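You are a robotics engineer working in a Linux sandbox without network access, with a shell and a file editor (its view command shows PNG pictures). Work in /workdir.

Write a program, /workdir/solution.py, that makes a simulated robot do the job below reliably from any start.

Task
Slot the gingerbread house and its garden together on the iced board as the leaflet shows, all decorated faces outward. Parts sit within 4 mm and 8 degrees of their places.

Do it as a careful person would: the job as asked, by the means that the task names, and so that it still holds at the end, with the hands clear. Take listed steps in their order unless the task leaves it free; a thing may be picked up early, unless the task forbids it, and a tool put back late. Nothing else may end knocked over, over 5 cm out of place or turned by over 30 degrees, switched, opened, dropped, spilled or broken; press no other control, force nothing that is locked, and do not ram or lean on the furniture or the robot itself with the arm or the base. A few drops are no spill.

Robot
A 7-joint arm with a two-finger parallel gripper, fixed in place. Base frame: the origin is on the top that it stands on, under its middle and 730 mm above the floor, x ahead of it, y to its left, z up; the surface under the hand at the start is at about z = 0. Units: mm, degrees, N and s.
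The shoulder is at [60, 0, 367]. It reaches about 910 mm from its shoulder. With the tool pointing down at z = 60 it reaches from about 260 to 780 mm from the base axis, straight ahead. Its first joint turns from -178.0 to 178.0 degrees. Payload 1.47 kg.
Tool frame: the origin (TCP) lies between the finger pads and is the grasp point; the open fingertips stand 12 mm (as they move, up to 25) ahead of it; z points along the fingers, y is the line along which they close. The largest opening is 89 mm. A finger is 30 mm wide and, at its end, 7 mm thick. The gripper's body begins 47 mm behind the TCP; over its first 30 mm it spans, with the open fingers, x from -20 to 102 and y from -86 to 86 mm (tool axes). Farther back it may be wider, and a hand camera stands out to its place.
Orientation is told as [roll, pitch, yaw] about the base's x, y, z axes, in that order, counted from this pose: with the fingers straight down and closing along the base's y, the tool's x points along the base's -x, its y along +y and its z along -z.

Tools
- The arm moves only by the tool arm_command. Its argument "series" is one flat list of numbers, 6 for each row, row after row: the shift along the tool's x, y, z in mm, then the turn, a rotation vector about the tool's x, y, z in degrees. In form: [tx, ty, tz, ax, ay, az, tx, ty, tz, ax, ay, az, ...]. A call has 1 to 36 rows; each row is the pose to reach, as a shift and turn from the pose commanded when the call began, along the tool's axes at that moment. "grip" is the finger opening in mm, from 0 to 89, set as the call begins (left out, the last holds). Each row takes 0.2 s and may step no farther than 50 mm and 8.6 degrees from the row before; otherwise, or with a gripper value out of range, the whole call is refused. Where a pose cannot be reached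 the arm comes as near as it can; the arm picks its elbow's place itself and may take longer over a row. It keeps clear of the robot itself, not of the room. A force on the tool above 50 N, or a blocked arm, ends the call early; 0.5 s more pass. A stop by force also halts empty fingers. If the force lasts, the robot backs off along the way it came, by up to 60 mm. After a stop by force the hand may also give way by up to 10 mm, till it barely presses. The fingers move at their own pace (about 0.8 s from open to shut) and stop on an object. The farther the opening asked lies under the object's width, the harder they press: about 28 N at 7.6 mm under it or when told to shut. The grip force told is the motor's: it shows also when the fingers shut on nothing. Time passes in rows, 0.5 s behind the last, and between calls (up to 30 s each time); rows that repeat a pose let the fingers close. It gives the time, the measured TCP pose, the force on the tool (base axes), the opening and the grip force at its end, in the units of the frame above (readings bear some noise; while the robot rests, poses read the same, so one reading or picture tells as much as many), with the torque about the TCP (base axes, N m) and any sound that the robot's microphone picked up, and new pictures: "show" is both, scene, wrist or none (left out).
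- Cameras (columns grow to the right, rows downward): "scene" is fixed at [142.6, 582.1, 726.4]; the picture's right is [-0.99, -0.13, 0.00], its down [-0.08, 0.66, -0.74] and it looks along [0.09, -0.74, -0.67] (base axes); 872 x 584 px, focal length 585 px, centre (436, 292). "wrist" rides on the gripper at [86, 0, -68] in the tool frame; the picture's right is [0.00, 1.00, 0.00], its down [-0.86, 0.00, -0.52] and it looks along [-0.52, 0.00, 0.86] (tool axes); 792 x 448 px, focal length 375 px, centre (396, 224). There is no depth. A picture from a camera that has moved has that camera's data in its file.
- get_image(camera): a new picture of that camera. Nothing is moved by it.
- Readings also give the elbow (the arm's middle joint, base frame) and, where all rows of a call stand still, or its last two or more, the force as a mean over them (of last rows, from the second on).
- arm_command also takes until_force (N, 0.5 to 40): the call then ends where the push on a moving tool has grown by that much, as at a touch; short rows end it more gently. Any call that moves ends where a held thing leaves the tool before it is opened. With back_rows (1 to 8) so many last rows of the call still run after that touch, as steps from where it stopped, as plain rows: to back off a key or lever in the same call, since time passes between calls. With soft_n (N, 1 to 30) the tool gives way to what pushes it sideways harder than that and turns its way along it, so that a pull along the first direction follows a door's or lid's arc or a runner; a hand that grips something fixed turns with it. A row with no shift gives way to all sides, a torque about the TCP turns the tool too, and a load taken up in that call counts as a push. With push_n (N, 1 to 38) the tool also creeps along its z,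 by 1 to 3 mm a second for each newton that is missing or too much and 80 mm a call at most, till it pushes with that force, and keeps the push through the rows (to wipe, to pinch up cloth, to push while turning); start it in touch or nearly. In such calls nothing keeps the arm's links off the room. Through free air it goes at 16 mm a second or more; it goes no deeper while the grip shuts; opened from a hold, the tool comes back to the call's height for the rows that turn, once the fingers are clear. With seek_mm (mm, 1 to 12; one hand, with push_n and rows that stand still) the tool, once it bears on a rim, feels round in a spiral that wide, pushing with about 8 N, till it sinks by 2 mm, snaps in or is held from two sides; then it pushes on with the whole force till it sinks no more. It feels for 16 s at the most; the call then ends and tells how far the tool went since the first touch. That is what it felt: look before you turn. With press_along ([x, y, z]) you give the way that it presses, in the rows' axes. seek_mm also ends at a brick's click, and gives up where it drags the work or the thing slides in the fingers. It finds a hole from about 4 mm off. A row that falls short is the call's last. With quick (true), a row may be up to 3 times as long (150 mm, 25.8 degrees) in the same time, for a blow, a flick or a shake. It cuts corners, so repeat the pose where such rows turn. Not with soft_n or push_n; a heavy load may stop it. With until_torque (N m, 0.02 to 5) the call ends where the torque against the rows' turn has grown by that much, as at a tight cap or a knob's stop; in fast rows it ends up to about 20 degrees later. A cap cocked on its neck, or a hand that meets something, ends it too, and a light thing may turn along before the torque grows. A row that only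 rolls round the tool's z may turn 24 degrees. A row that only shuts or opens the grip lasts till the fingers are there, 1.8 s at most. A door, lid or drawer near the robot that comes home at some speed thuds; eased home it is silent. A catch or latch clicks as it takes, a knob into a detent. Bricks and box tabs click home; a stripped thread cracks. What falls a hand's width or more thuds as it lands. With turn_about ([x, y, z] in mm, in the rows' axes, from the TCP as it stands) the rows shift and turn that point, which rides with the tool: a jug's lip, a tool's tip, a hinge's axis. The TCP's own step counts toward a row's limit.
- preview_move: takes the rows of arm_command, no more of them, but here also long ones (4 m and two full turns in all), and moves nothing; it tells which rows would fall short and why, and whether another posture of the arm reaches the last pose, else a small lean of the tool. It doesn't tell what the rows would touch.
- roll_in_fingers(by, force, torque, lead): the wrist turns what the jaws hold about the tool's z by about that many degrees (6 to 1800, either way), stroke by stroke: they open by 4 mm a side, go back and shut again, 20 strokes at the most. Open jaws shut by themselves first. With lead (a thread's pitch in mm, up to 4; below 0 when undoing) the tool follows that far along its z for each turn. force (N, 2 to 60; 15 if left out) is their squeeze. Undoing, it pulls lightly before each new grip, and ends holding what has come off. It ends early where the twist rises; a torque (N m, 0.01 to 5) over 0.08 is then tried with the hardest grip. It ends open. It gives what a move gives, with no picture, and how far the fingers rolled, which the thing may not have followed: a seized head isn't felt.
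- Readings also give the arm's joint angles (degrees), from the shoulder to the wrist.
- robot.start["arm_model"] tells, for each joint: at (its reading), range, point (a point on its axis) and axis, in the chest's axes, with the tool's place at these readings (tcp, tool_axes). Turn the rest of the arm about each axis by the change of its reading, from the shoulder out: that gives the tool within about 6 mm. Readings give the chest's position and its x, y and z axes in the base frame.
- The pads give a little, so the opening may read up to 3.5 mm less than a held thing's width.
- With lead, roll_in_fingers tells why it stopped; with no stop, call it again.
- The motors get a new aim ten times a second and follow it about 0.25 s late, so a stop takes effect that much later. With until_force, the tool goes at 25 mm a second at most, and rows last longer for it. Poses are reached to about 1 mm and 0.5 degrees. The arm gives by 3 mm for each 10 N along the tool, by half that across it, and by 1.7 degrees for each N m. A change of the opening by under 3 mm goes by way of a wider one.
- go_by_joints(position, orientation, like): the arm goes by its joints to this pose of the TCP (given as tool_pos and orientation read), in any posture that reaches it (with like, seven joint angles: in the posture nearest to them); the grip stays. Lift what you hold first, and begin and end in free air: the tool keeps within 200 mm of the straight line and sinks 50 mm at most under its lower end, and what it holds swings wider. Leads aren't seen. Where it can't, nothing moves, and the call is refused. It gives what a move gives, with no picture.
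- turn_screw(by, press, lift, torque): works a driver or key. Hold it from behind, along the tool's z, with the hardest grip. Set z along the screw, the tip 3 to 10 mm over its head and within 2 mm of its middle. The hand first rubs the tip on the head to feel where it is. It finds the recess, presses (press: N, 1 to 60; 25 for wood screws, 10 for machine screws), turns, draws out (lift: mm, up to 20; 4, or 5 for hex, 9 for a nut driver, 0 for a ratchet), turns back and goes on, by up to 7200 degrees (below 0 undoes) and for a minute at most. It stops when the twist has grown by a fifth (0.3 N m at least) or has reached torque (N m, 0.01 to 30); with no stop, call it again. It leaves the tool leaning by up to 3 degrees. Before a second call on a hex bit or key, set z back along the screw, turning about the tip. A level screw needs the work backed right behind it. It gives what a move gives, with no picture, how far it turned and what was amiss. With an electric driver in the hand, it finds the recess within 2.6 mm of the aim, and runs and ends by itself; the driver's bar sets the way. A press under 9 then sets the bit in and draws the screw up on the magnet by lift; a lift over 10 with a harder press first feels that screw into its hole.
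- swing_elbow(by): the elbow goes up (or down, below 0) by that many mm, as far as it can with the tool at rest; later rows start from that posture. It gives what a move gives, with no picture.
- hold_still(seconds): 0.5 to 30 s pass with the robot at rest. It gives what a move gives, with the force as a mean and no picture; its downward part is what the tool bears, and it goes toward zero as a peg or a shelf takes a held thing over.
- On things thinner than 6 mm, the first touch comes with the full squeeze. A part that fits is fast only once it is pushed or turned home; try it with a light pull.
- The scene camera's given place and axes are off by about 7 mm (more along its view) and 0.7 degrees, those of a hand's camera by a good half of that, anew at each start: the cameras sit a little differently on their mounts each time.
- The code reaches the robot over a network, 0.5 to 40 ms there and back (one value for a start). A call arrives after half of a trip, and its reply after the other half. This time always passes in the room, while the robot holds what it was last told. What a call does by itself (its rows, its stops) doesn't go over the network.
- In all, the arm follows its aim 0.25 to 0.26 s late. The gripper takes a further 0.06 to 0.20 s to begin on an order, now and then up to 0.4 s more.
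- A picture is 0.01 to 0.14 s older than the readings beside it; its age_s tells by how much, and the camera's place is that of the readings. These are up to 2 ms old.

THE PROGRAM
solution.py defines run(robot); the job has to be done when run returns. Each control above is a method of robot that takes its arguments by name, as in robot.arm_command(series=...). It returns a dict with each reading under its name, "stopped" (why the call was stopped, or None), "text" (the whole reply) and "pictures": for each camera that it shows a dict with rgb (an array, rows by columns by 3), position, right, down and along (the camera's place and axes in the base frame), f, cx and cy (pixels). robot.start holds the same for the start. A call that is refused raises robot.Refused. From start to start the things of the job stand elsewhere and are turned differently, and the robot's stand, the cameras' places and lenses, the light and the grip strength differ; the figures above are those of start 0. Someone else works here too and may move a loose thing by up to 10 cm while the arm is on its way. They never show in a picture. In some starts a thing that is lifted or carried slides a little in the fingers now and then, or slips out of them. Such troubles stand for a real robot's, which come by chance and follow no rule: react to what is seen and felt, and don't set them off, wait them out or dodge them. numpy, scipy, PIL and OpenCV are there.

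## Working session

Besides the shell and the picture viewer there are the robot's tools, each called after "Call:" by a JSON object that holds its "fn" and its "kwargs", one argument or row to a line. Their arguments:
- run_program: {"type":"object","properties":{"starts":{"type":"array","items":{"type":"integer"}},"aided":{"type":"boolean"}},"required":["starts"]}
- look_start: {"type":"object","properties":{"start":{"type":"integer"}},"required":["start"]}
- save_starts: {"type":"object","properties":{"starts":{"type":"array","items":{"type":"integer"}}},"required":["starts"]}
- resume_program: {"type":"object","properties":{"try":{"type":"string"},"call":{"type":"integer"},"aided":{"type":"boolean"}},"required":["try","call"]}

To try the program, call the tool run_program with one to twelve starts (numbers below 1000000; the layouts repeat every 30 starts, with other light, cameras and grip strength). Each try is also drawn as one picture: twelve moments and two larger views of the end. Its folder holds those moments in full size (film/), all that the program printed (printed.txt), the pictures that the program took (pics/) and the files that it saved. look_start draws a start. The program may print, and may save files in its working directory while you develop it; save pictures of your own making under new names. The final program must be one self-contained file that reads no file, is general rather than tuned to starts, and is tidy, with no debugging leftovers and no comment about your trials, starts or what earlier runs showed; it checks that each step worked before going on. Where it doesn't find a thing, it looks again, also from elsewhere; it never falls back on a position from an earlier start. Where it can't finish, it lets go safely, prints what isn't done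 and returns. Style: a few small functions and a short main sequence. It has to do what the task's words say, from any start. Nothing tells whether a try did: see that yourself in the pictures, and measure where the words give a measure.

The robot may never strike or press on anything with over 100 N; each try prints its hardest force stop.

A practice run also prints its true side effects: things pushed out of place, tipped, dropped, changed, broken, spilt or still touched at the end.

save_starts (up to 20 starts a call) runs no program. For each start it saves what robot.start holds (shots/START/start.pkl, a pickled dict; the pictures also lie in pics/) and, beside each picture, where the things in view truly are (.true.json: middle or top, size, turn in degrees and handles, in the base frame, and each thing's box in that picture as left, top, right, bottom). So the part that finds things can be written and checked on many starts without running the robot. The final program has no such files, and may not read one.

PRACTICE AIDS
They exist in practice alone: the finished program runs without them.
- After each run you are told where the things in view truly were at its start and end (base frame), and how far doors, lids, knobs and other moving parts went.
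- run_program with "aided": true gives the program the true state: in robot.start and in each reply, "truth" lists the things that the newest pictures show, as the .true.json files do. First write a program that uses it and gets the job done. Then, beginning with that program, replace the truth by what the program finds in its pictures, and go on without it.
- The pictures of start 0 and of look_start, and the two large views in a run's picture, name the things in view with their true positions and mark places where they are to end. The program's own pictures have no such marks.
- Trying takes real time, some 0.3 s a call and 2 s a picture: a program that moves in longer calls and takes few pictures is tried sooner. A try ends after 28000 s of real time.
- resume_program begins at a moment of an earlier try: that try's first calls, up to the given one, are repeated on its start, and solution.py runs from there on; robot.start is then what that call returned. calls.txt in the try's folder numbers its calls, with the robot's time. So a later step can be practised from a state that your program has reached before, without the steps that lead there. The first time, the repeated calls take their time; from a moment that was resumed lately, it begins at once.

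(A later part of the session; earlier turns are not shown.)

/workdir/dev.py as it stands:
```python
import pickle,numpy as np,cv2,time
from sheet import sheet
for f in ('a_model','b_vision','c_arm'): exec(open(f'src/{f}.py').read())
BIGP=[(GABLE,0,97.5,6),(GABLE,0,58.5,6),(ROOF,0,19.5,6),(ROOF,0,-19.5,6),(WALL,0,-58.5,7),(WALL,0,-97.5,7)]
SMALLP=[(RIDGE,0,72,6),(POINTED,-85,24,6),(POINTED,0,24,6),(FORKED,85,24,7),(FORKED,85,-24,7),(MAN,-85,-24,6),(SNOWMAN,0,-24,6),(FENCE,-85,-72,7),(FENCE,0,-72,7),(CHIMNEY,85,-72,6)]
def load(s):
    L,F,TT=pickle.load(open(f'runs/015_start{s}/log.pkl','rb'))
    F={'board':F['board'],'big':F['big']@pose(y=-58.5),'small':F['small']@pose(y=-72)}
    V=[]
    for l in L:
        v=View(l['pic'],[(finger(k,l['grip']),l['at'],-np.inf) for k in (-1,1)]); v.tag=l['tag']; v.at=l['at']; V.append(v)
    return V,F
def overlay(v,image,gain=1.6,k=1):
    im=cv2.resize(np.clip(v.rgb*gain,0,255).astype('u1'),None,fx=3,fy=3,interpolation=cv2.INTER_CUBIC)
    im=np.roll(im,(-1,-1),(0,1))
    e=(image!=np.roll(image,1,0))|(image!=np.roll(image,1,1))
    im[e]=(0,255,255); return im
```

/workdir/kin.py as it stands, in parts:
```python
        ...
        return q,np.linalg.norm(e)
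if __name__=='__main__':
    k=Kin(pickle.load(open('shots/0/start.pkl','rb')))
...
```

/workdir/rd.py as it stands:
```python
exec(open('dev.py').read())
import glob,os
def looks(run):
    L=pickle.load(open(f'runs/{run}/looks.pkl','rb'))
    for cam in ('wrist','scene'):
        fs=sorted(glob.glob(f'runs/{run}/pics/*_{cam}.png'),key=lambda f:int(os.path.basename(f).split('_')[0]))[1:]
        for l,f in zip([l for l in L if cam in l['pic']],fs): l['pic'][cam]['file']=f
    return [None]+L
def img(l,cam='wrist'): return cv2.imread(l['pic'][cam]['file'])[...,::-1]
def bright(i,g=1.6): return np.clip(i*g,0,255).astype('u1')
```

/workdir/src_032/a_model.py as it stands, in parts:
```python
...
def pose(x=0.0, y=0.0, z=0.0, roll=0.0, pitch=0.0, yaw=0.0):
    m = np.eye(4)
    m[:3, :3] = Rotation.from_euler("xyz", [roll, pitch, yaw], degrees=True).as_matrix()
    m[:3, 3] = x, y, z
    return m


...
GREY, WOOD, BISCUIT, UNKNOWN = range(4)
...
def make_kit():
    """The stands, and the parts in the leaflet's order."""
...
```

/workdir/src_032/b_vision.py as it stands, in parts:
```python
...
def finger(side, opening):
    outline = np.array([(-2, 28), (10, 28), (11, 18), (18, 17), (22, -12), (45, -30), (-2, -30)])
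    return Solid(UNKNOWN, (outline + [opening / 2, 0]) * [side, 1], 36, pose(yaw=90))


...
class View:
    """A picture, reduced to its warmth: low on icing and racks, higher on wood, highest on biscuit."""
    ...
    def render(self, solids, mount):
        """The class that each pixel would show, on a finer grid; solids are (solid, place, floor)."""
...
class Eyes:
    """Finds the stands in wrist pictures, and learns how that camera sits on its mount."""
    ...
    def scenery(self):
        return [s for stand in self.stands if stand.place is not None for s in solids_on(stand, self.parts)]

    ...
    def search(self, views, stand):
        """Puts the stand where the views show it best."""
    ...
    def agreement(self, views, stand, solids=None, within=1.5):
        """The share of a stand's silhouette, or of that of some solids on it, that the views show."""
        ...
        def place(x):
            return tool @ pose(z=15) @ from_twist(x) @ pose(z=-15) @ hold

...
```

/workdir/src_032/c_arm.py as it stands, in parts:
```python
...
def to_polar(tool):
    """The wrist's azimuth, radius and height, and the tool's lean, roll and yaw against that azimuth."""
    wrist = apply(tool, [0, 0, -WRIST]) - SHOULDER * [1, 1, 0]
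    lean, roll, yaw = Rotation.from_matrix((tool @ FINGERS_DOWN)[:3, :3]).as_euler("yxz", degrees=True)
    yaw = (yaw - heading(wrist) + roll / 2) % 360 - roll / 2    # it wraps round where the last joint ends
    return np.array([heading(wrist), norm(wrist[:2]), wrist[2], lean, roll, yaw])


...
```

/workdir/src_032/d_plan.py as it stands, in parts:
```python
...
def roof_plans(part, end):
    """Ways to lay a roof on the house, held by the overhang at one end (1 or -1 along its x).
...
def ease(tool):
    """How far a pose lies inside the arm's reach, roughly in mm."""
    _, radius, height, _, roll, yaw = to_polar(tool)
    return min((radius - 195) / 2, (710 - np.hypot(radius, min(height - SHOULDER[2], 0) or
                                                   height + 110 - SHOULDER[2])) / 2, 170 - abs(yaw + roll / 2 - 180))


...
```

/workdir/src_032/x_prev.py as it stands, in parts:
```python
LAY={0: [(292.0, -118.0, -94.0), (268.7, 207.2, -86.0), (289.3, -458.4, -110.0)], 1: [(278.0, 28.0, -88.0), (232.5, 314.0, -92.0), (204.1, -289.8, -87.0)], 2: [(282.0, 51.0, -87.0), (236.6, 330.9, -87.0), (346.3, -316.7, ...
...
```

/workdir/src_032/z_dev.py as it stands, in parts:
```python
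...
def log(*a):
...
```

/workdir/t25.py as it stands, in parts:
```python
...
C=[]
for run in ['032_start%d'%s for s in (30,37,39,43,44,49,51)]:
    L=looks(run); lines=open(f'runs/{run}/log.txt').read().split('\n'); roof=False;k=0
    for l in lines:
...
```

```bash
cd /workdir && python3 - <<'E'
import re,glob,collections
T=collections.defaultdict(list)
for f in sorted(glob.glob('runs/0[23][289]*/log.txt')):
    if not re.search('028|032',f): continue
    part=''
    for l in open(f):
        m=re.search(r'#\d+ (.*) plan \d',l)
        if m: part=m.group(1).replace('left ','').replace('right ','')
        m=re.search(r'#(\d+)\s+(there|placed) (true\[(.*?)\]|-).* (\S+)$',l)
        if m:
            ok=m.group(4) and max(abs(float(x)) for x in m.group(4).split())<3
            T[part,m.group(2)].append(m.group(5)+('' if ok else '!'))
for k in T: print(k,' '.join(sorted(T[k])[:14]))
E
grep -h " sight " runs/032_start{39,49,44,37}/log.txt | awk '{for(i=1;i<=NF;i++) if($i ~ /^\[/){print $(i-1); break}}' | sort -n | uniq -c | head -30 | tr '\n' ' '
```

```text
('wall', 'placed') 0.89 0.99 0.99 0.99 0.99 0.99 0.99 0.99 0.99 0.99 0.99 0.99 1.00 1.00
('window gable', 'placed') 0.90 0.93 0.93 0.96 0.98 0.98 0.98 1.00 1.00 1.00 1.00
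('door gable', 'placed') 0.94 0.97 1.00 1.00 1.00 1.00 1.00 1.00 1.00 1.00
('ridge', 'placed') 0.90 0.92 0.92 0.92 0.94 0.94 0.94 0.96 0.96 0.96
('roof', 'placed') 0.32! 0.56 0.67 0.72 0.81 0.82 0.83 0.85 0.85 0.87 0.89 0.89 0.89 0.90
('wall', 'there') 0.55! 0.55! 0.84 0.94 0.94 0.94 0.94 0.95 0.95 0.96 0.96 0.98 0.98 0.98
('window gable', 'there') 0.79 0.89 0.91 0.94 0.96 0.97 0.98
('door gable', 'there') 0.75 0.81 0.91 0.91 0.94 0.96 0.97
('ridge', 'there') 0.83 0.87 0.91 0.93 0.95 0.95 0.95
('roof', 'there') 0.75 0.82 0.82 0.87 0.87 0.88 0.89 0.90 0.91 0.93 0.94 0.95 0.96 0.97
('chimney', 'there') 0.70 0.90 0.93 0.94 0.95 0.96 0.97
('chimney', 'placed') 0.50 0.75 0.75 0.85 0.86 0.94 0.97
('forked tree', 'there') 0.86 0.94 0.96 0.97
('forked tree', 'placed') 0.96 0.97 0.99 1.00
('pointed tree', 'there') 0.93 0.97 0.99 1.00
('pointed tree', 'placed') 0.91 0.93 1.00 1.00
('fence', 'there') 1.00 1.00!
('fence', 'placed') 0.96 0.98!
('gingerbread man', 'there') 0.92
('gingerbread man', 'placed') 0.98
('snowman', 'there') 0.86
('snowman', 'placed') 0.92
      8 0.00       1 0.54       1 0.56       2 0.57       1 0.59       2 0.62       2 0.64       4 0.65       1 0.66       1 0.67       1 0.68       2 0.69       3 0.70       2 0.71       4 0.72       6 0.73       5 0.74       4 0.75       6 0.76       7 0.77       6 0.78       4 0.79      10 0.80       5 0.81       4 0.82      11 0.83       7 0.84       5 0.85      10 0.86      10 0.87 
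```

```bash
cd /workdir && head -1 src/x_prev.py | python3 -c "
import sys; exec(sys.stdin.read())
for k,v in (LAY.items() if isinstance(LAY,dict) else enumerate(LAY)): print(k,v)"; cat src/x_prev2.py; cat t22.py; grep -h -v PREVIEW runs/031_start*/log.txt | grep -v " plan " | cut -c1-150 | head -60
```

```text
0 [(292.0, -118.0, -94.0), (268.7, 207.2, -86.0), (289.3, -458.4, -110.0)]
1 [(278.0, 28.0, -88.0), (232.5, 314.0, -92.0), (204.1, -289.8, -87.0)]
2 [(282.0, 51.0, -87.0), (236.6, 330.9, -87.0), (346.3, -316.7, -79.0)]
3 [(279.0, 40.0, -98.0), (227.5, 349.3, -89.0), (226.7, -331.0, -82.0)]
4 [(248.0, 240.0, -88.0), (269.5, 560.0, -90.0), (316.1, -99.6, -104.0)]
5 [(264.0, 34.0, -99.0), (281.3, 350.4, -79.0), (226.1, -325.1, -73.0)]
6 [(251.0, 251.0, -88.0), (304.6, 536.1, -93.0), (322.3, -115.3, -101.0)]
7 [(262.0, 235.0, -98.0), (225.0, 546.9, -103.0), (257.7, -110.1, -67.0)]
8 [(252.0, 331.0, -83.0), (246.6, 665.1, -93.0), (303.1, -13.4, -76.0)]
9 [(445.0, -168.0, 137.0), (698.9, -338.3, 127.0), (308.7, 173.6, 116.0)]
10 [(260.0, -67.0, -87.0), (254.5, 244.3, -89.0), (225.8, -422.7, -63.0)]
11 [(271.0, 43.0, -83.0), (190.5, 337.0, -90.0), (139.7, -315.0, -98.0)]
12 [(267.0, 221.0, -89.0), (176.6, 544.6, -88.0), (274.3, -113.4, -110.0)]
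13 [(500.0, 93.0, -135.0), (664.4, 357.7, -116.0), (245.3, -135.4, -110.0)]
14 [(241.0, 220.0, -91.0), (328.4, 533.6, -98.0), (323.0, -92.0, -90.0)]
15 [(297.0, 142.0, -86.0), (224.7, 434.2, -86.0), (207.6, -214.0, -102.0)]
16 [(292.0, 47.0, -88.0), (190.9, 330.5, -95.0), (160.1, -304.6, -104.0)]
17 [(405.0, 73.0, -139.0), (648.1, 271.9, -135.0), (224.0, -256.1, -119.0)]
18 [(260.0, -50.0, -94.0), (317.9, 241.5, -85.0), (287.8, -412.8, -69.0)]
19 [(312.0, 243.0, -87.0), (230.5, 549.0, -90.0), (270.2, -88.0, -94.0)]
20 [(253.0, 230.0, -84.0), (203.5, 520.0, -90.0), (296.6, -134.0, -120.0)]
21 [(263.0, -123.0, -86.0), (339.7, 161.8, -94.0), (308.0, -478.5, -92.0)]
22 [(268.0, 123.0, -88.0), (252.8, 433.2, -105.0), (214.8, -224.8, -74.0)]
23 [(270.0, -68.0, -96.0), (342.7, 234.2, -86.0), (234.7, -397.0, -98.0)]
24 [(266.0, 342.0, -86.0), (212.2, 631.1, -83.0), (332.2, -12.0, -86.0)]
25 [(261.0, -4.0, -85.0), (259.6, 302.6, -88.0), (142.3, -338.7, -79.0)]
26 [(291.0, -261.0, -86.0), (327.7, 60.2, -86.0), (215.8, -614.8, -74.0)]
27 [(280.0, -9.0, -94.0), (244.9, 305.5, -95.0), (227.8, -372.2, -77.0)]
28 [(309.0, -15.0, -89.0), (188.4, 292.6, -98.0), (310.3, -373.1, -59.0)]
29 [(311.0, 239.0, -87.0), (204.4, 535.4, -82.0), (282.7, -138.4, -65.0)]
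LAY={0: [(292.0, -118.0, -94.0), (268.7, 207.2, -86.0), (289.3, -458.4, -110.0)], 1: [(278.0, 28.0, -88.0), (232.5, 314.0, -92.0), (204.1, -289.8, -87.0)], 2: [(282.0, 51.0, -87.0), (236.6, 330.9, -87.0), (346.3, -316.7, -79.0)], 3: [(279.0, 40.0, -98.0), (227.5, 349.3, -89.0), (226.7, -331.0, -82.0)], 4: [(248.0, 240.0, -88.0), (269.5, 560.0, -90.0), (316.1, -99.6, -104.0)], 5: [(264.0, 34.0, -99.0), (281.3, 350.4, -79.0), (226.1, -325.1, -73.0)], 6: [(251.0, 251.0, -88.0), (304.6, 536.1, -93.0), (322.3, -115.3, -101.0)], 7: [(262.0, 235.0, -98.0), (225.0, 546.9, -103.0), (257.7, -110.1, -67.0)], 8: [(252.0, 331.0, -83.0), (246.6, 665.1, -93.0), (303.1, -13.4, -76.0)], 9: [(445.0, -168.0, 137.0), (698.9, -338.3, 127.0), (308.7, 173.6, 116.0)], 10: [(260.0, -67.0, -87.0), (254.5, 244.3, -89.0), (225.8, -422.7, -63.0)], 11: [(271.0, 43.0, -83.0), (190.5, 337.0, -90.0), (139.7, -315.0, -98.0)], 12: [(267.0, 221.0, -89.0), (176.6, 544.6, -88.0), (274.3, -113.4, -110.0)], 13: [(500.0, 93.0, -135.0), (664.4, 357.7, -116.0), (245.3, -135.4, -110.0)], 14: [(241.0, 220.0, -91.0), (328.4, 533.6, -98.0), (323.0, -92.0, -90.0)], 15: [(297.0, 142.0, -86.0), (224.7, 434.2, -86.0), (207.6, -214.0, -102.0)], 16: [(292.0, 47.0, -88.0), (190.9, 330.5, -95.0), (160.1, -304.6, -104.0)], 17: [(405.0, 73.0, -139.0), (648.1, 271.9, -135.0), (224.0, -256.1, -119.0)], 18: [(260.0, -50.0, -94.0), (317.9, 241.5, -85.0), (287.8, -412.8, -69.0)], 19: [(312.0, 243.0, -87.0), (230.5, 549.0, -90.0), (270.2, -88.0, -94.0)], 20: [(253.0, 230.0, -84.0), (203.5, 520.0, -90.0), (296.6, -134.0, -120.0)], 21: [(263.0, -123.0, -86.0), (339.7, 161.8, -94.0), (308.0, -478.5, -92.0)], 22: [(268.0, 123.0, -88.0), (252.8, 433.2, -105.0), (214.8, -224.8, -74.0)], 23: [(270.0, -68.0, -96.0), (342.7, 234.2, -86.0), (234.7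, -397.0, -98.0)], 24: [(266.0, 342.0, -86.0), (212.2, 631.1, -83.0), (332.2, -12.0, -86.0)], 25: [(261.0, -4.0, -85.0), (259.6, 302.6, -88.0), (142.3, -338.7, -79.0)], 26: [(291.0, -261.0, -86.0), (327.7, 60.2, -86.0), (215.8, -614.8, -74.0)], 27: [(280.0, -9.0, -94.0), (244.9, 305.5, -95.0), (227.8, -372.2, -77.0)], 28: [(309.0, -15.0, -89.0), (188.4, 292.6, -98.0), (310.3, -373.1, -59.0)], 29: [(311.0, 239.0, -87.0), (204.4, 535.4, -82.0), (282.7, -138.4, -65.0)]}

def _run(robot):
    b0=Builder(robot); arm=b0.arm
    arm.travel(from_polar(to_polar(arm.at)[0], RING, 647), 400); arm.grip(15)
    chunk=sorted(LAY,key=lambda s:min(norm(np.array(LAY[s][0][:2])-t['centre'][:2]) for t in robot.start['truth'] if t['name']=='iced board'))[0]%2
    for s in [s for s in LAY if s%2==chunk]:
        b=Builder(robot); b.arm=arm; out=['%2d'%s]
        for st,p in zip(b.stands,LAY[s]): st.place=pose(p[0],p[1],yaw=p[2])
        def pick(part,plan): b.held=part; out.append('%s%d'%(part.name.split()[-1][0],to_polar(plan.grasp)[3]*(1 if plan.grasp[1,1]>0 else -1)))
        def insert(stand,plan): b.held.stand,b.held.seat=stand,plan.seat; b.held=None
        b.pick,b.insert=pick,insert
        last=[None]; stage=b.stage
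        def st(stand):
            if stand is not last[0]: stage(stand)
            last[0]=stand
        b.stage=st
        def room(stand,slot,seats):
            c=stand.place[:2,3]
            for _ in range(5):
                lack, x = max((crowding(part, stand.place @ seat), seat[0, 3]) for part, seat in seats)
                if lack<=0: break
                distance = (lack + 6) * (slot[0] + 180) / (abs(x) + 180); b.stage(stand)
                plan = b.choose(stand, stand.place, stand, nudge_plans(stand, np.copysign(slot[0], x), slot[1], distance))
                if not plan: out.append('NONUDGE'); break
                out.append('[%+d %d%s]'%(np.copysign(distance,x),to_polar(plan.grasp)[3]*(1 if plan.grasp[1,1]>0 else -1),'+' if plan.grasp[1,1]>0 else '-')); stand.place=stand.place@plan.seat
        for k,part in enumerate(b.parts):
            if k==8: room(b.board,(122,30),[(p,p.goal) for p in b.parts[12:]])
            if k==12: room(part.stand,(55,72),[(p,p.seat) for p in b.parts[12:]])
            try: _fit_in(b,part)
            except Trouble: out.append('XX'+part.name); part.stand,part.seat=b.board,part.goal
        print(' '.join(out))
exec(open('rd.py').read()); exec(open('src/d_plan.py').read()); exec(open('src/x_prev.py').readline())
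for s,l in LAY.items():
    stands,parts=make_kit()
    for st,p in zip(stands,l): st.place=pose(p[0],p[1],yaw=p[2])
    f=lambda m:'(%3.0f,%4.0f)%s'%(m[0,3],m[1,3],'*' if m[0,3]<199 and -135<m[1,3]<272 else ' ')
    b=stands[0].place
    print('%2d'%s,'%4.0f'%l[0][2],' '.join(f(b@parts[k].goal) for k in (12,14,15,13)),'| rack',' '.join(f(stands[2].place@parts[k].seat) for k in (12,13,7) ), '| large', f(stands[1].place@parts[0].seat))
```

```bash
cd /workdir && grep -E "SHORT|STOP|REFUSED" runs/032_start{37,39,44,49}/log.txt runs/033*/log.txt | cut -c6-230 | awk '{k=$5 $6; if(c[k]++<12)print}'; grep -B3 -A1 -E "sight .* 0\.[56][0-9] " runs/032_start{37,39,44,49}/log.txt | grep -E "sight .* 0\.[56][0-9] " | cut -c6-100
```

```text
032_start37/log.txt:  12.5 c10 #3   REFUSED go_by_joints it found no way there; nothing moved
032_start39/log.txt:   7.6 c4 #0   REFUSED go_by_joints it found no way there; nothing moved
032_start44/log.txt:  16.3 c10 #3   REFUSED go_by_joints it found no way there; nothing moved
032_start49/log.txt:  12.7 c10 #3   REFUSED go_by_joints it found no way there; nothing moved
032_start49/log.txt: 479.2 c332 #47   SHORT arm_command [33.80 82.80 -1.90 24.50 -2.90 133.40 -131.20] s far as the arm can: row 11 (row 11: the arm is stretched; short by 4.0 mm and 0.0 degrees) joints allow a turn about the
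032_start49/log.txt: 485.2 c336 #48   SHORT arm_command [33.70 72.30 -1.40 23.60 -4.60 144.60 -132.60]  as far as the arm can: row 1 (row 1: the arm is stretched; short by 13.0 mm and 0.0 degrees) joints allow a turn about th
033_start0/log.txt:   9.0 c6 #0   REFUSED go_by_joints it found no way there; nothing moved
033_start1/log.txt:   9.8 c6 #0   REFUSED go_by_joints it found no way there; nothing moved
033_start14/log.txt:  15.6 c12 #3   REFUSED go_by_joints it found no way there; nothing moved
033_start17/log.txt:  16.5 c12 #3   REFUSED go_by_joints it found no way there; nothing moved
033_start2/log.txt:  18.0 c12 #3   REFUSED go_by_joints it found no way there; nothing moved
033_start20/log.txt:  18.3 c12 #3   REFUSED go_by_joints it found no way there; nothing moved
033_start3/log.txt:  10.8 c6 #0   REFUSED go_by_joints it found no way there; nothing moved
033_start4/log.txt:  16.3 c12 #3   REFUSED go_by_joints it found no way there; nothing moved
032_start37/log.txt: 270.7 c199 #26   sight board 0.78 [-0.25 0.63 0.26]
032_start37/log.txt: 368.8 c268 #35   sight small rack 0.65 [0.20 0.35 0.05]
032_start37/log.txt: 378.3 c276 #37   sight board 0.95 [0.54 0.55 0.02]
032_start37/log.txt: 487.9 c346 #45   sight board 0.57 [0.67 0.13 -0.02]
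032_start37/log.txt: 635.6 c438 #58   sight board 0.65 [1.81 -0.00 -0.43]
032_start37/log.txt: 697.9 c479 #64   sight board 0.80 [0.10 0.57 0.10]
032_start37/log.txt: 802.2 c549 #70   sight board 0.92 [0.13 0.64 -0.45]
032_start39/log.txt: 147.1 c103 #16   sight large rack 0.92 [-0.28 0.56 0.14]
032_start39/log.txt: 182.4 c131 #19   sight board 0.95 [0.19 0.69 0.05]
032_start39/log.txt: 346.2 c233 #33   sight board 0.89 [-0.21 0.59 0.15]
032_start39/log.txt: 369.7 c252 #35   sight small rack 0.59 [0.38 0.02 0.17]
032_start39/log.txt: 491.3 c324 #45   sight board 0.62 [1.93 0.15 1.07]
032_start39/log.txt: 715.0 c546 #61   sight small rack 0.66 [-0.10 -0.03 0.11]
032_start39/log.txt: 717.4 c548 #62   sight small rack 0.64 [0.64 -0.03 -0.28]
032_start39/log.txt: 982.9 c715 #88   sight board 0.57 [0.23 1.43 -0.97]
032_start39/log.txt:1086.0 c799 #97   sight small rack 0.68 [0.86 0.15 0.04]
032_start39/log.txt:1339.2 c996 #114   sight board 0.86 [-0.88 0.60 -0.13]
032_start44/log.txt: 392.0 c285 #35   sight small rack 0.67 [0.07 0.04 0.04]
032_start44/log.txt: 524.0 c374 #45   sight board 0.73 [-0.04 0.58 -0.23]
032_start44/log.txt: 628.6 c439 #56   sight board 0.91 [0.97 0.61 0.00]
032_start44/log.txt: 688.5 c476 #61   sight small rack 0.65 [0.33 0.04 0.02]
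032_start49/log.txt: 127.5 c96 #17   sight large rack 0.56 [0.04 0.42 -0.02]
032_start49/log.txt: 274.7 c199 #29   sight large rack 0.96 [-0.41 0.54 0.10]
032_start49/log.txt: 308.3 c211 #32   sight board 0.77 [-0.55 0.56 0.02]
032_start49/log.txt: 334.5 c234 #35   sight small rack 0.62 [-0.03 0.04 0.09]
032_start49/log.txt: 478.0 c330 #47   sight board 0.69 [-0.38 0.71 -0.18]
032_start49/log.txt: 551.9 c377 #55   sight large rack 0.93 [0.11 0.69 -0.03]
032_start49/log.txt: 608.4 c431 #56   sight large rack 0.65 [-0.30 -0.50 0.04]
032_start49/log.txt: 756.0 c523 #66   sight board 0.54 [0.23 -0.60 -0.50]
032_start49/log.txt: 852.4 c602 #75   sight small rack 0.64 [-0.27 -0.78 -0.06]
032_start49/log.txt: 854.4 c604 #76   sight small rack 0.85 [-0.18 0.64 0.04]
032_start49/log.txt: 952.7 c666 #85   sight board 0.69 [0.13 -0.40 -0.06]
```

```bash
cd /workdir && cat > t26.py <<'E'
import re,collections
exec(open('rd.py').read())
def world(d):
    stands,parts=make_kit()
    for s,p in zip(stands,d['places']): s.place=p
    for p,(k,seat) in zip(parts,d['parts']): p.stand=None if k is None else stands[k]; p.seat=seat
    e=Eyes(stands,parts); e.mount=d['mount']; e.wood=d['wood']
    p=dict(d['pic']['wrist']); p['rgb']=img(d)
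    return e,View(p,[(finger(k,d['grip']),d['at'],-np.inf) for k in (-1,1)])
def area(e,view,part):
    a=view.render(e.scenery(),e.mount)[::3,::3]; st=part.stand; part.stand=None
    b=view.render(e.scenery(),e.mount)[::3,::3]; part.stand=st
    m=cv2.erode((a!=b).astype('u1'),np.ones((3,3)))>0
    thr=np.where(b==GREY,e.wood-0.1,e.wood+0.2)
    return (view.warmth>thr)[m].mean() if m.sum()>100 else np.nan,m.sum()
if __name__=='__main__':
  P=collections.defaultdict(list); N=collections.defaultdict(list)
  for run in ['032_start%d'%s for s in (30,37,39,44,49)]:
    L=looks(run); k=-1
    for l in open(f'runs/{run}/log.txt'):
        m=re.search(r'#\d+ (.*) plan \d',l)
        if m: name=m.group(1)
        m=re.search(r'#(\d+)\s+placed',l)
        if not m: continue
        e,view=world(L[int(m.group(1))]); k=[p.name for p in e.parts].index(name); part=e.parts[k]
        if part.stand is not e.stands[0]: continue
        f=lambda p:'%.2f/%.2f(%d)'%(e.agreement([view],p.stand,[(p.solid,p.stand.place@p.seat,p.stand.top)],2.5),*area(e,view,p))
        P[name].append(f(part))
        if k<15:
            q=e.parts[k+1]; q.stand,q.seat=e.stands[0],q.goal; N[q.name].append(f(q))
  for k in P: print(k,'+',*P[k]); print('     -',*N[k])
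E
python3 t26.py
```

```text
left wall + 1.00/0.98(3141) 0.97/0.99(3549) 1.00/1.00(3004) 0.99/1.00(3459) 0.99/0.98(3238)
     -
right wall + 0.99/0.97(3381) 0.99/0.99(3610) 0.99/1.00(3140) 1.00/1.00(3485) 0.99/1.00(3189)
     - 0.00/0.00(11329) 0.00/0.00(12961) 0.00/0.00(10306) 0.00/0.00(12015) 0.00/0.00(11209)
window gable + 1.00/1.00(2284) 1.00/1.00(2352) 1.00/1.00(2546) 1.00/1.00(2336) 1.00/0.98(2050)
     - 0.00/0.00(11437) 0.03/0.01(11890) 0.06/0.44(4945) 0.04/0.00(11533) 0.09/0.00(11664)
door gable + 1.00/1.00(2148) 1.00/1.00(2370) 1.00/0.98(2252) 1.00/1.00(2341) 1.00/1.00(2140)
     - 0.01/0.00(10149) 0.01/0.00(11067) 0.00/0.00(11975) 0.02/0.00(10411) 0.03/0.00(8766)
ridge + 0.93/0.97(2664) 0.91/0.95(2946) 0.94/0.99(2736) 0.94/0.97(2730) 0.94/0.98(2425)
     - 0.06/0.04(10348) 0.05/0.00(13008) 0.00/0.33(10505) 0.00/0.01(12199) 0.02/0.00(11460)
right roof + 0.80/0.74(4614) 0.64/0.81(5429) 0.74/0.86(5429) 0.88/0.80(4638) 0.67/0.79(4467)
     - 0.00/0.00(10370) 0.00/0.00(10815) 0.00/0.05(10272) 0.00/0.00(10074) 0.01/0.00(9390)
left roof + 0.48/0.80(5092) 0.87/0.86(4655) 0.96/0.82(4692) 0.91/0.80(4187)
     - 0.00/0.01(22524) 0.00/0.00(26297) 0.04/0.02(29169) 0.00/0.00(23802) 0.04/0.00(26655)
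chimney + 0.75/1.00(162) 0.85/1.00(182) 0.80/0.95(172) 0.55/nan(55)
     - 0.10/0.03(1219) 0.04/0.56(1190) 0.10/0.00(1152) 0.08/0.00(1206)
left forked tree + 0.90/0.99(1493) 0.96/0.99(1357)
     - 0.00/0.00(287) 0.00/nan(0) 0.00/nan(0) 0.00/0.00(179)
right forked tree + 1.00/1.00(1333) 0.94/0.99(1424)
     - 0.00/nan(0) 0.00/nan(0)
left pointed tree + 1.00/1.00(802) 0.98/0.98(782)
     - 0.00/nan(0) 0.00/nan(0)
right pointed tree + 1.00/1.00(827) 0.85/0.93(780)
     - 0.00/nan(86) 0.00/0.00(257)
left fence + 0.90/0.99(1561)
     - 0.00/nan(0) 0.00/nan(0)
right fence + 0.91/0.99(1564)
     - 0.00/0.26(500)
gingerbread man + 1.00/1.00(1399)
     - 0.57/0.01(411)
snowman + 1.00/0.97(1478)
     - 0.48/0.00(543)
```

```bash
cd /workdir && python3 - <<'E'
exec(open('rd.py').read()); exec(open('src/d_plan.py').read())
np.set_printoptions(precision=0,suppress=True,linewidth=150)
L=looks('032_start49')
for i in (46,47,48,49,60,61,62): print(i,L[i]['at'][:3,3],to_polar(L[i]['at']),np.round(L[i]['q']),round(ease(L[i]['at'])))
exec(open('src/x_prev.py').readline())
for s,l in LAY.items():
    stands,parts=make_kit(); B=pose(*l[0][:2],yaw=l[0][2]); o=[]
    for k,end in ((5,1),(6,-1)):
        pl=next(roof_plans(parts[k],end)); t=B@pl.seat@pl.grasp; o.append('%4d %4d'%(ease(t),ease(t@pose(z=-60))))
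    print(s,*o,sep=' | ',end='   ;   ' if s%3<2 else '\n')
E
sed -n '/ 463.3 /,/ 500/p' runs/032_start49/log.txt | cut -c1-200 | head -20
```

```text
46 [426. 200. 128.] [ 31. 631. 250.  37. -51. 319.] [  34.   59.   -4.   70.   -2.  111. -121.] 34
47 [427. 216. 112.] [ 33. 641. 232.  46. -45. 330.] [  34.   64.   -2.   64.   -3.  112. -130.] 28
48 [460. 241. 237.] [ 33. 682. 357.  46. -45. 330.] [  34.   70.   -1.   31.   -4.  139. -132.] 14
49 [213. 552. 211.] [ 76. 614. 454. -10.   0. 195.] [ 73.  34.   3.  88.  -4.  68. -13.] 32
60 [421. 279. 113.] [ 17. 561. 239.  44.  45. -14.] [ -2.  49.  22.  99.  28.  77. 161.] -2
61 [463. 250. 241.] [ 13. 593. 368.  44.  45. -10.] [ -5.  39.  22.  91.  29.  94. 167.] 2
62 [ 193. -172.  174.] [-56. 233. 420.   5.   0. 322.] [ -49.  -34.   -8.  174.   -1.   43. -140.] 19
0 |   14   17 |   36   38   ;   1 |   28   31 |   24   27   ;   2 |   30   33 |   21   25
3 |   34   36 |   18   21   ;   4 |   50   48 |   -2    2   ;   5 |   34   37 |   18   22
6 |   51   43 |   -3    1   ;   7 |   54   50 |   -6   -1   ;   8 |   33   11 |   -9   -4
9 |   88   70 |   37   28   ;   10 |   17   21 |   36   38   ;   11 |   28   31 |   24   27
12 |   48   47 |    0    4   ;   13 |    3  -17 |   -4   -9   ;   14 |   51   51 |   -1    3
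15 |   38   40 |   11   15   ;   16 |   30   32 |   21   24   ;   17 |   53   32 |   -7   -6
18 |   22   25 |   31   33   ;   19 |   43   22 |    0    4   ;   20 |   47   47 |    1    5
21 |    9   14 |   42   43   ;   22 |   39   41 |   12   16   ;   23 |   21   24 |   31   34
24 |   26    5 |   -8   -6   ;   25 |   24   27 |   29   32   ;   26 |   -6   -1 |   49   28
27 |   27   30 |   25   28   ;   28 |   23   26 |   27   30   ;   29 |   44   23 |    0    4
 463.3 c321 #46   hook true[-2.7 -0.1 0.9] yaw -0 tilt 52 True 4.30 4.20
 468.9 c323 #46   feel [0.00 0.00] 21 31
 471.9 c326 #46   feel [-0.49 0.32] 19 31
 477.3 c329 #46   feel [0.08 -0.66] 29 31
 478.0 c330 #47   sight board 0.69 [-0.38 0.71 -0.18]
 478.0 c330 #47   held true[-2.0 0.4 1.0] yaw -0 tilt 45 [0.00 0.00 0.00 0.00 -0.00 -0.00] 0.00 F 3.7
 479.2 c332 #47   SHORT arm_command [33.80 82.80 -1.90 24.50 -2.90 133.40 -131.20] s far as the arm can: row 11 (row 11: the arm is stretched; short by 4.0 mm and 0.0 degrees) joints allow a turn abou
 485.2 c335 #48   sight board 0.88 [0.32 -0.72 0.01]
 485.2 c335 #48   placed true[-0.6 0.2 0.1] yaw -0 tilt 45 0.89
 485.2 c336 #48   SHORT arm_command [33.70 72.30 -1.40 23.60 -4.60 144.60 -132.60]  as far as the arm can: row 1 (row 1: the arm is stretched; short by 13.0 mm and 0.0 degrees) joints allow a turn abo
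 495.2 c340 #48   PREVIEW 29 (row 25: joint 5, 7 at its end (1 is at the shoulder); short by 41.0 mm and
 495.2 c342 #48 left roof plan 0 lean [33.00 0.00]
 495.2 c344 #48 left roof plan 0 lean [-10.00 0.00]
 500.8 c348 #49   sight large rack 0.98 [-0.33 -0.41 -0.03]
```

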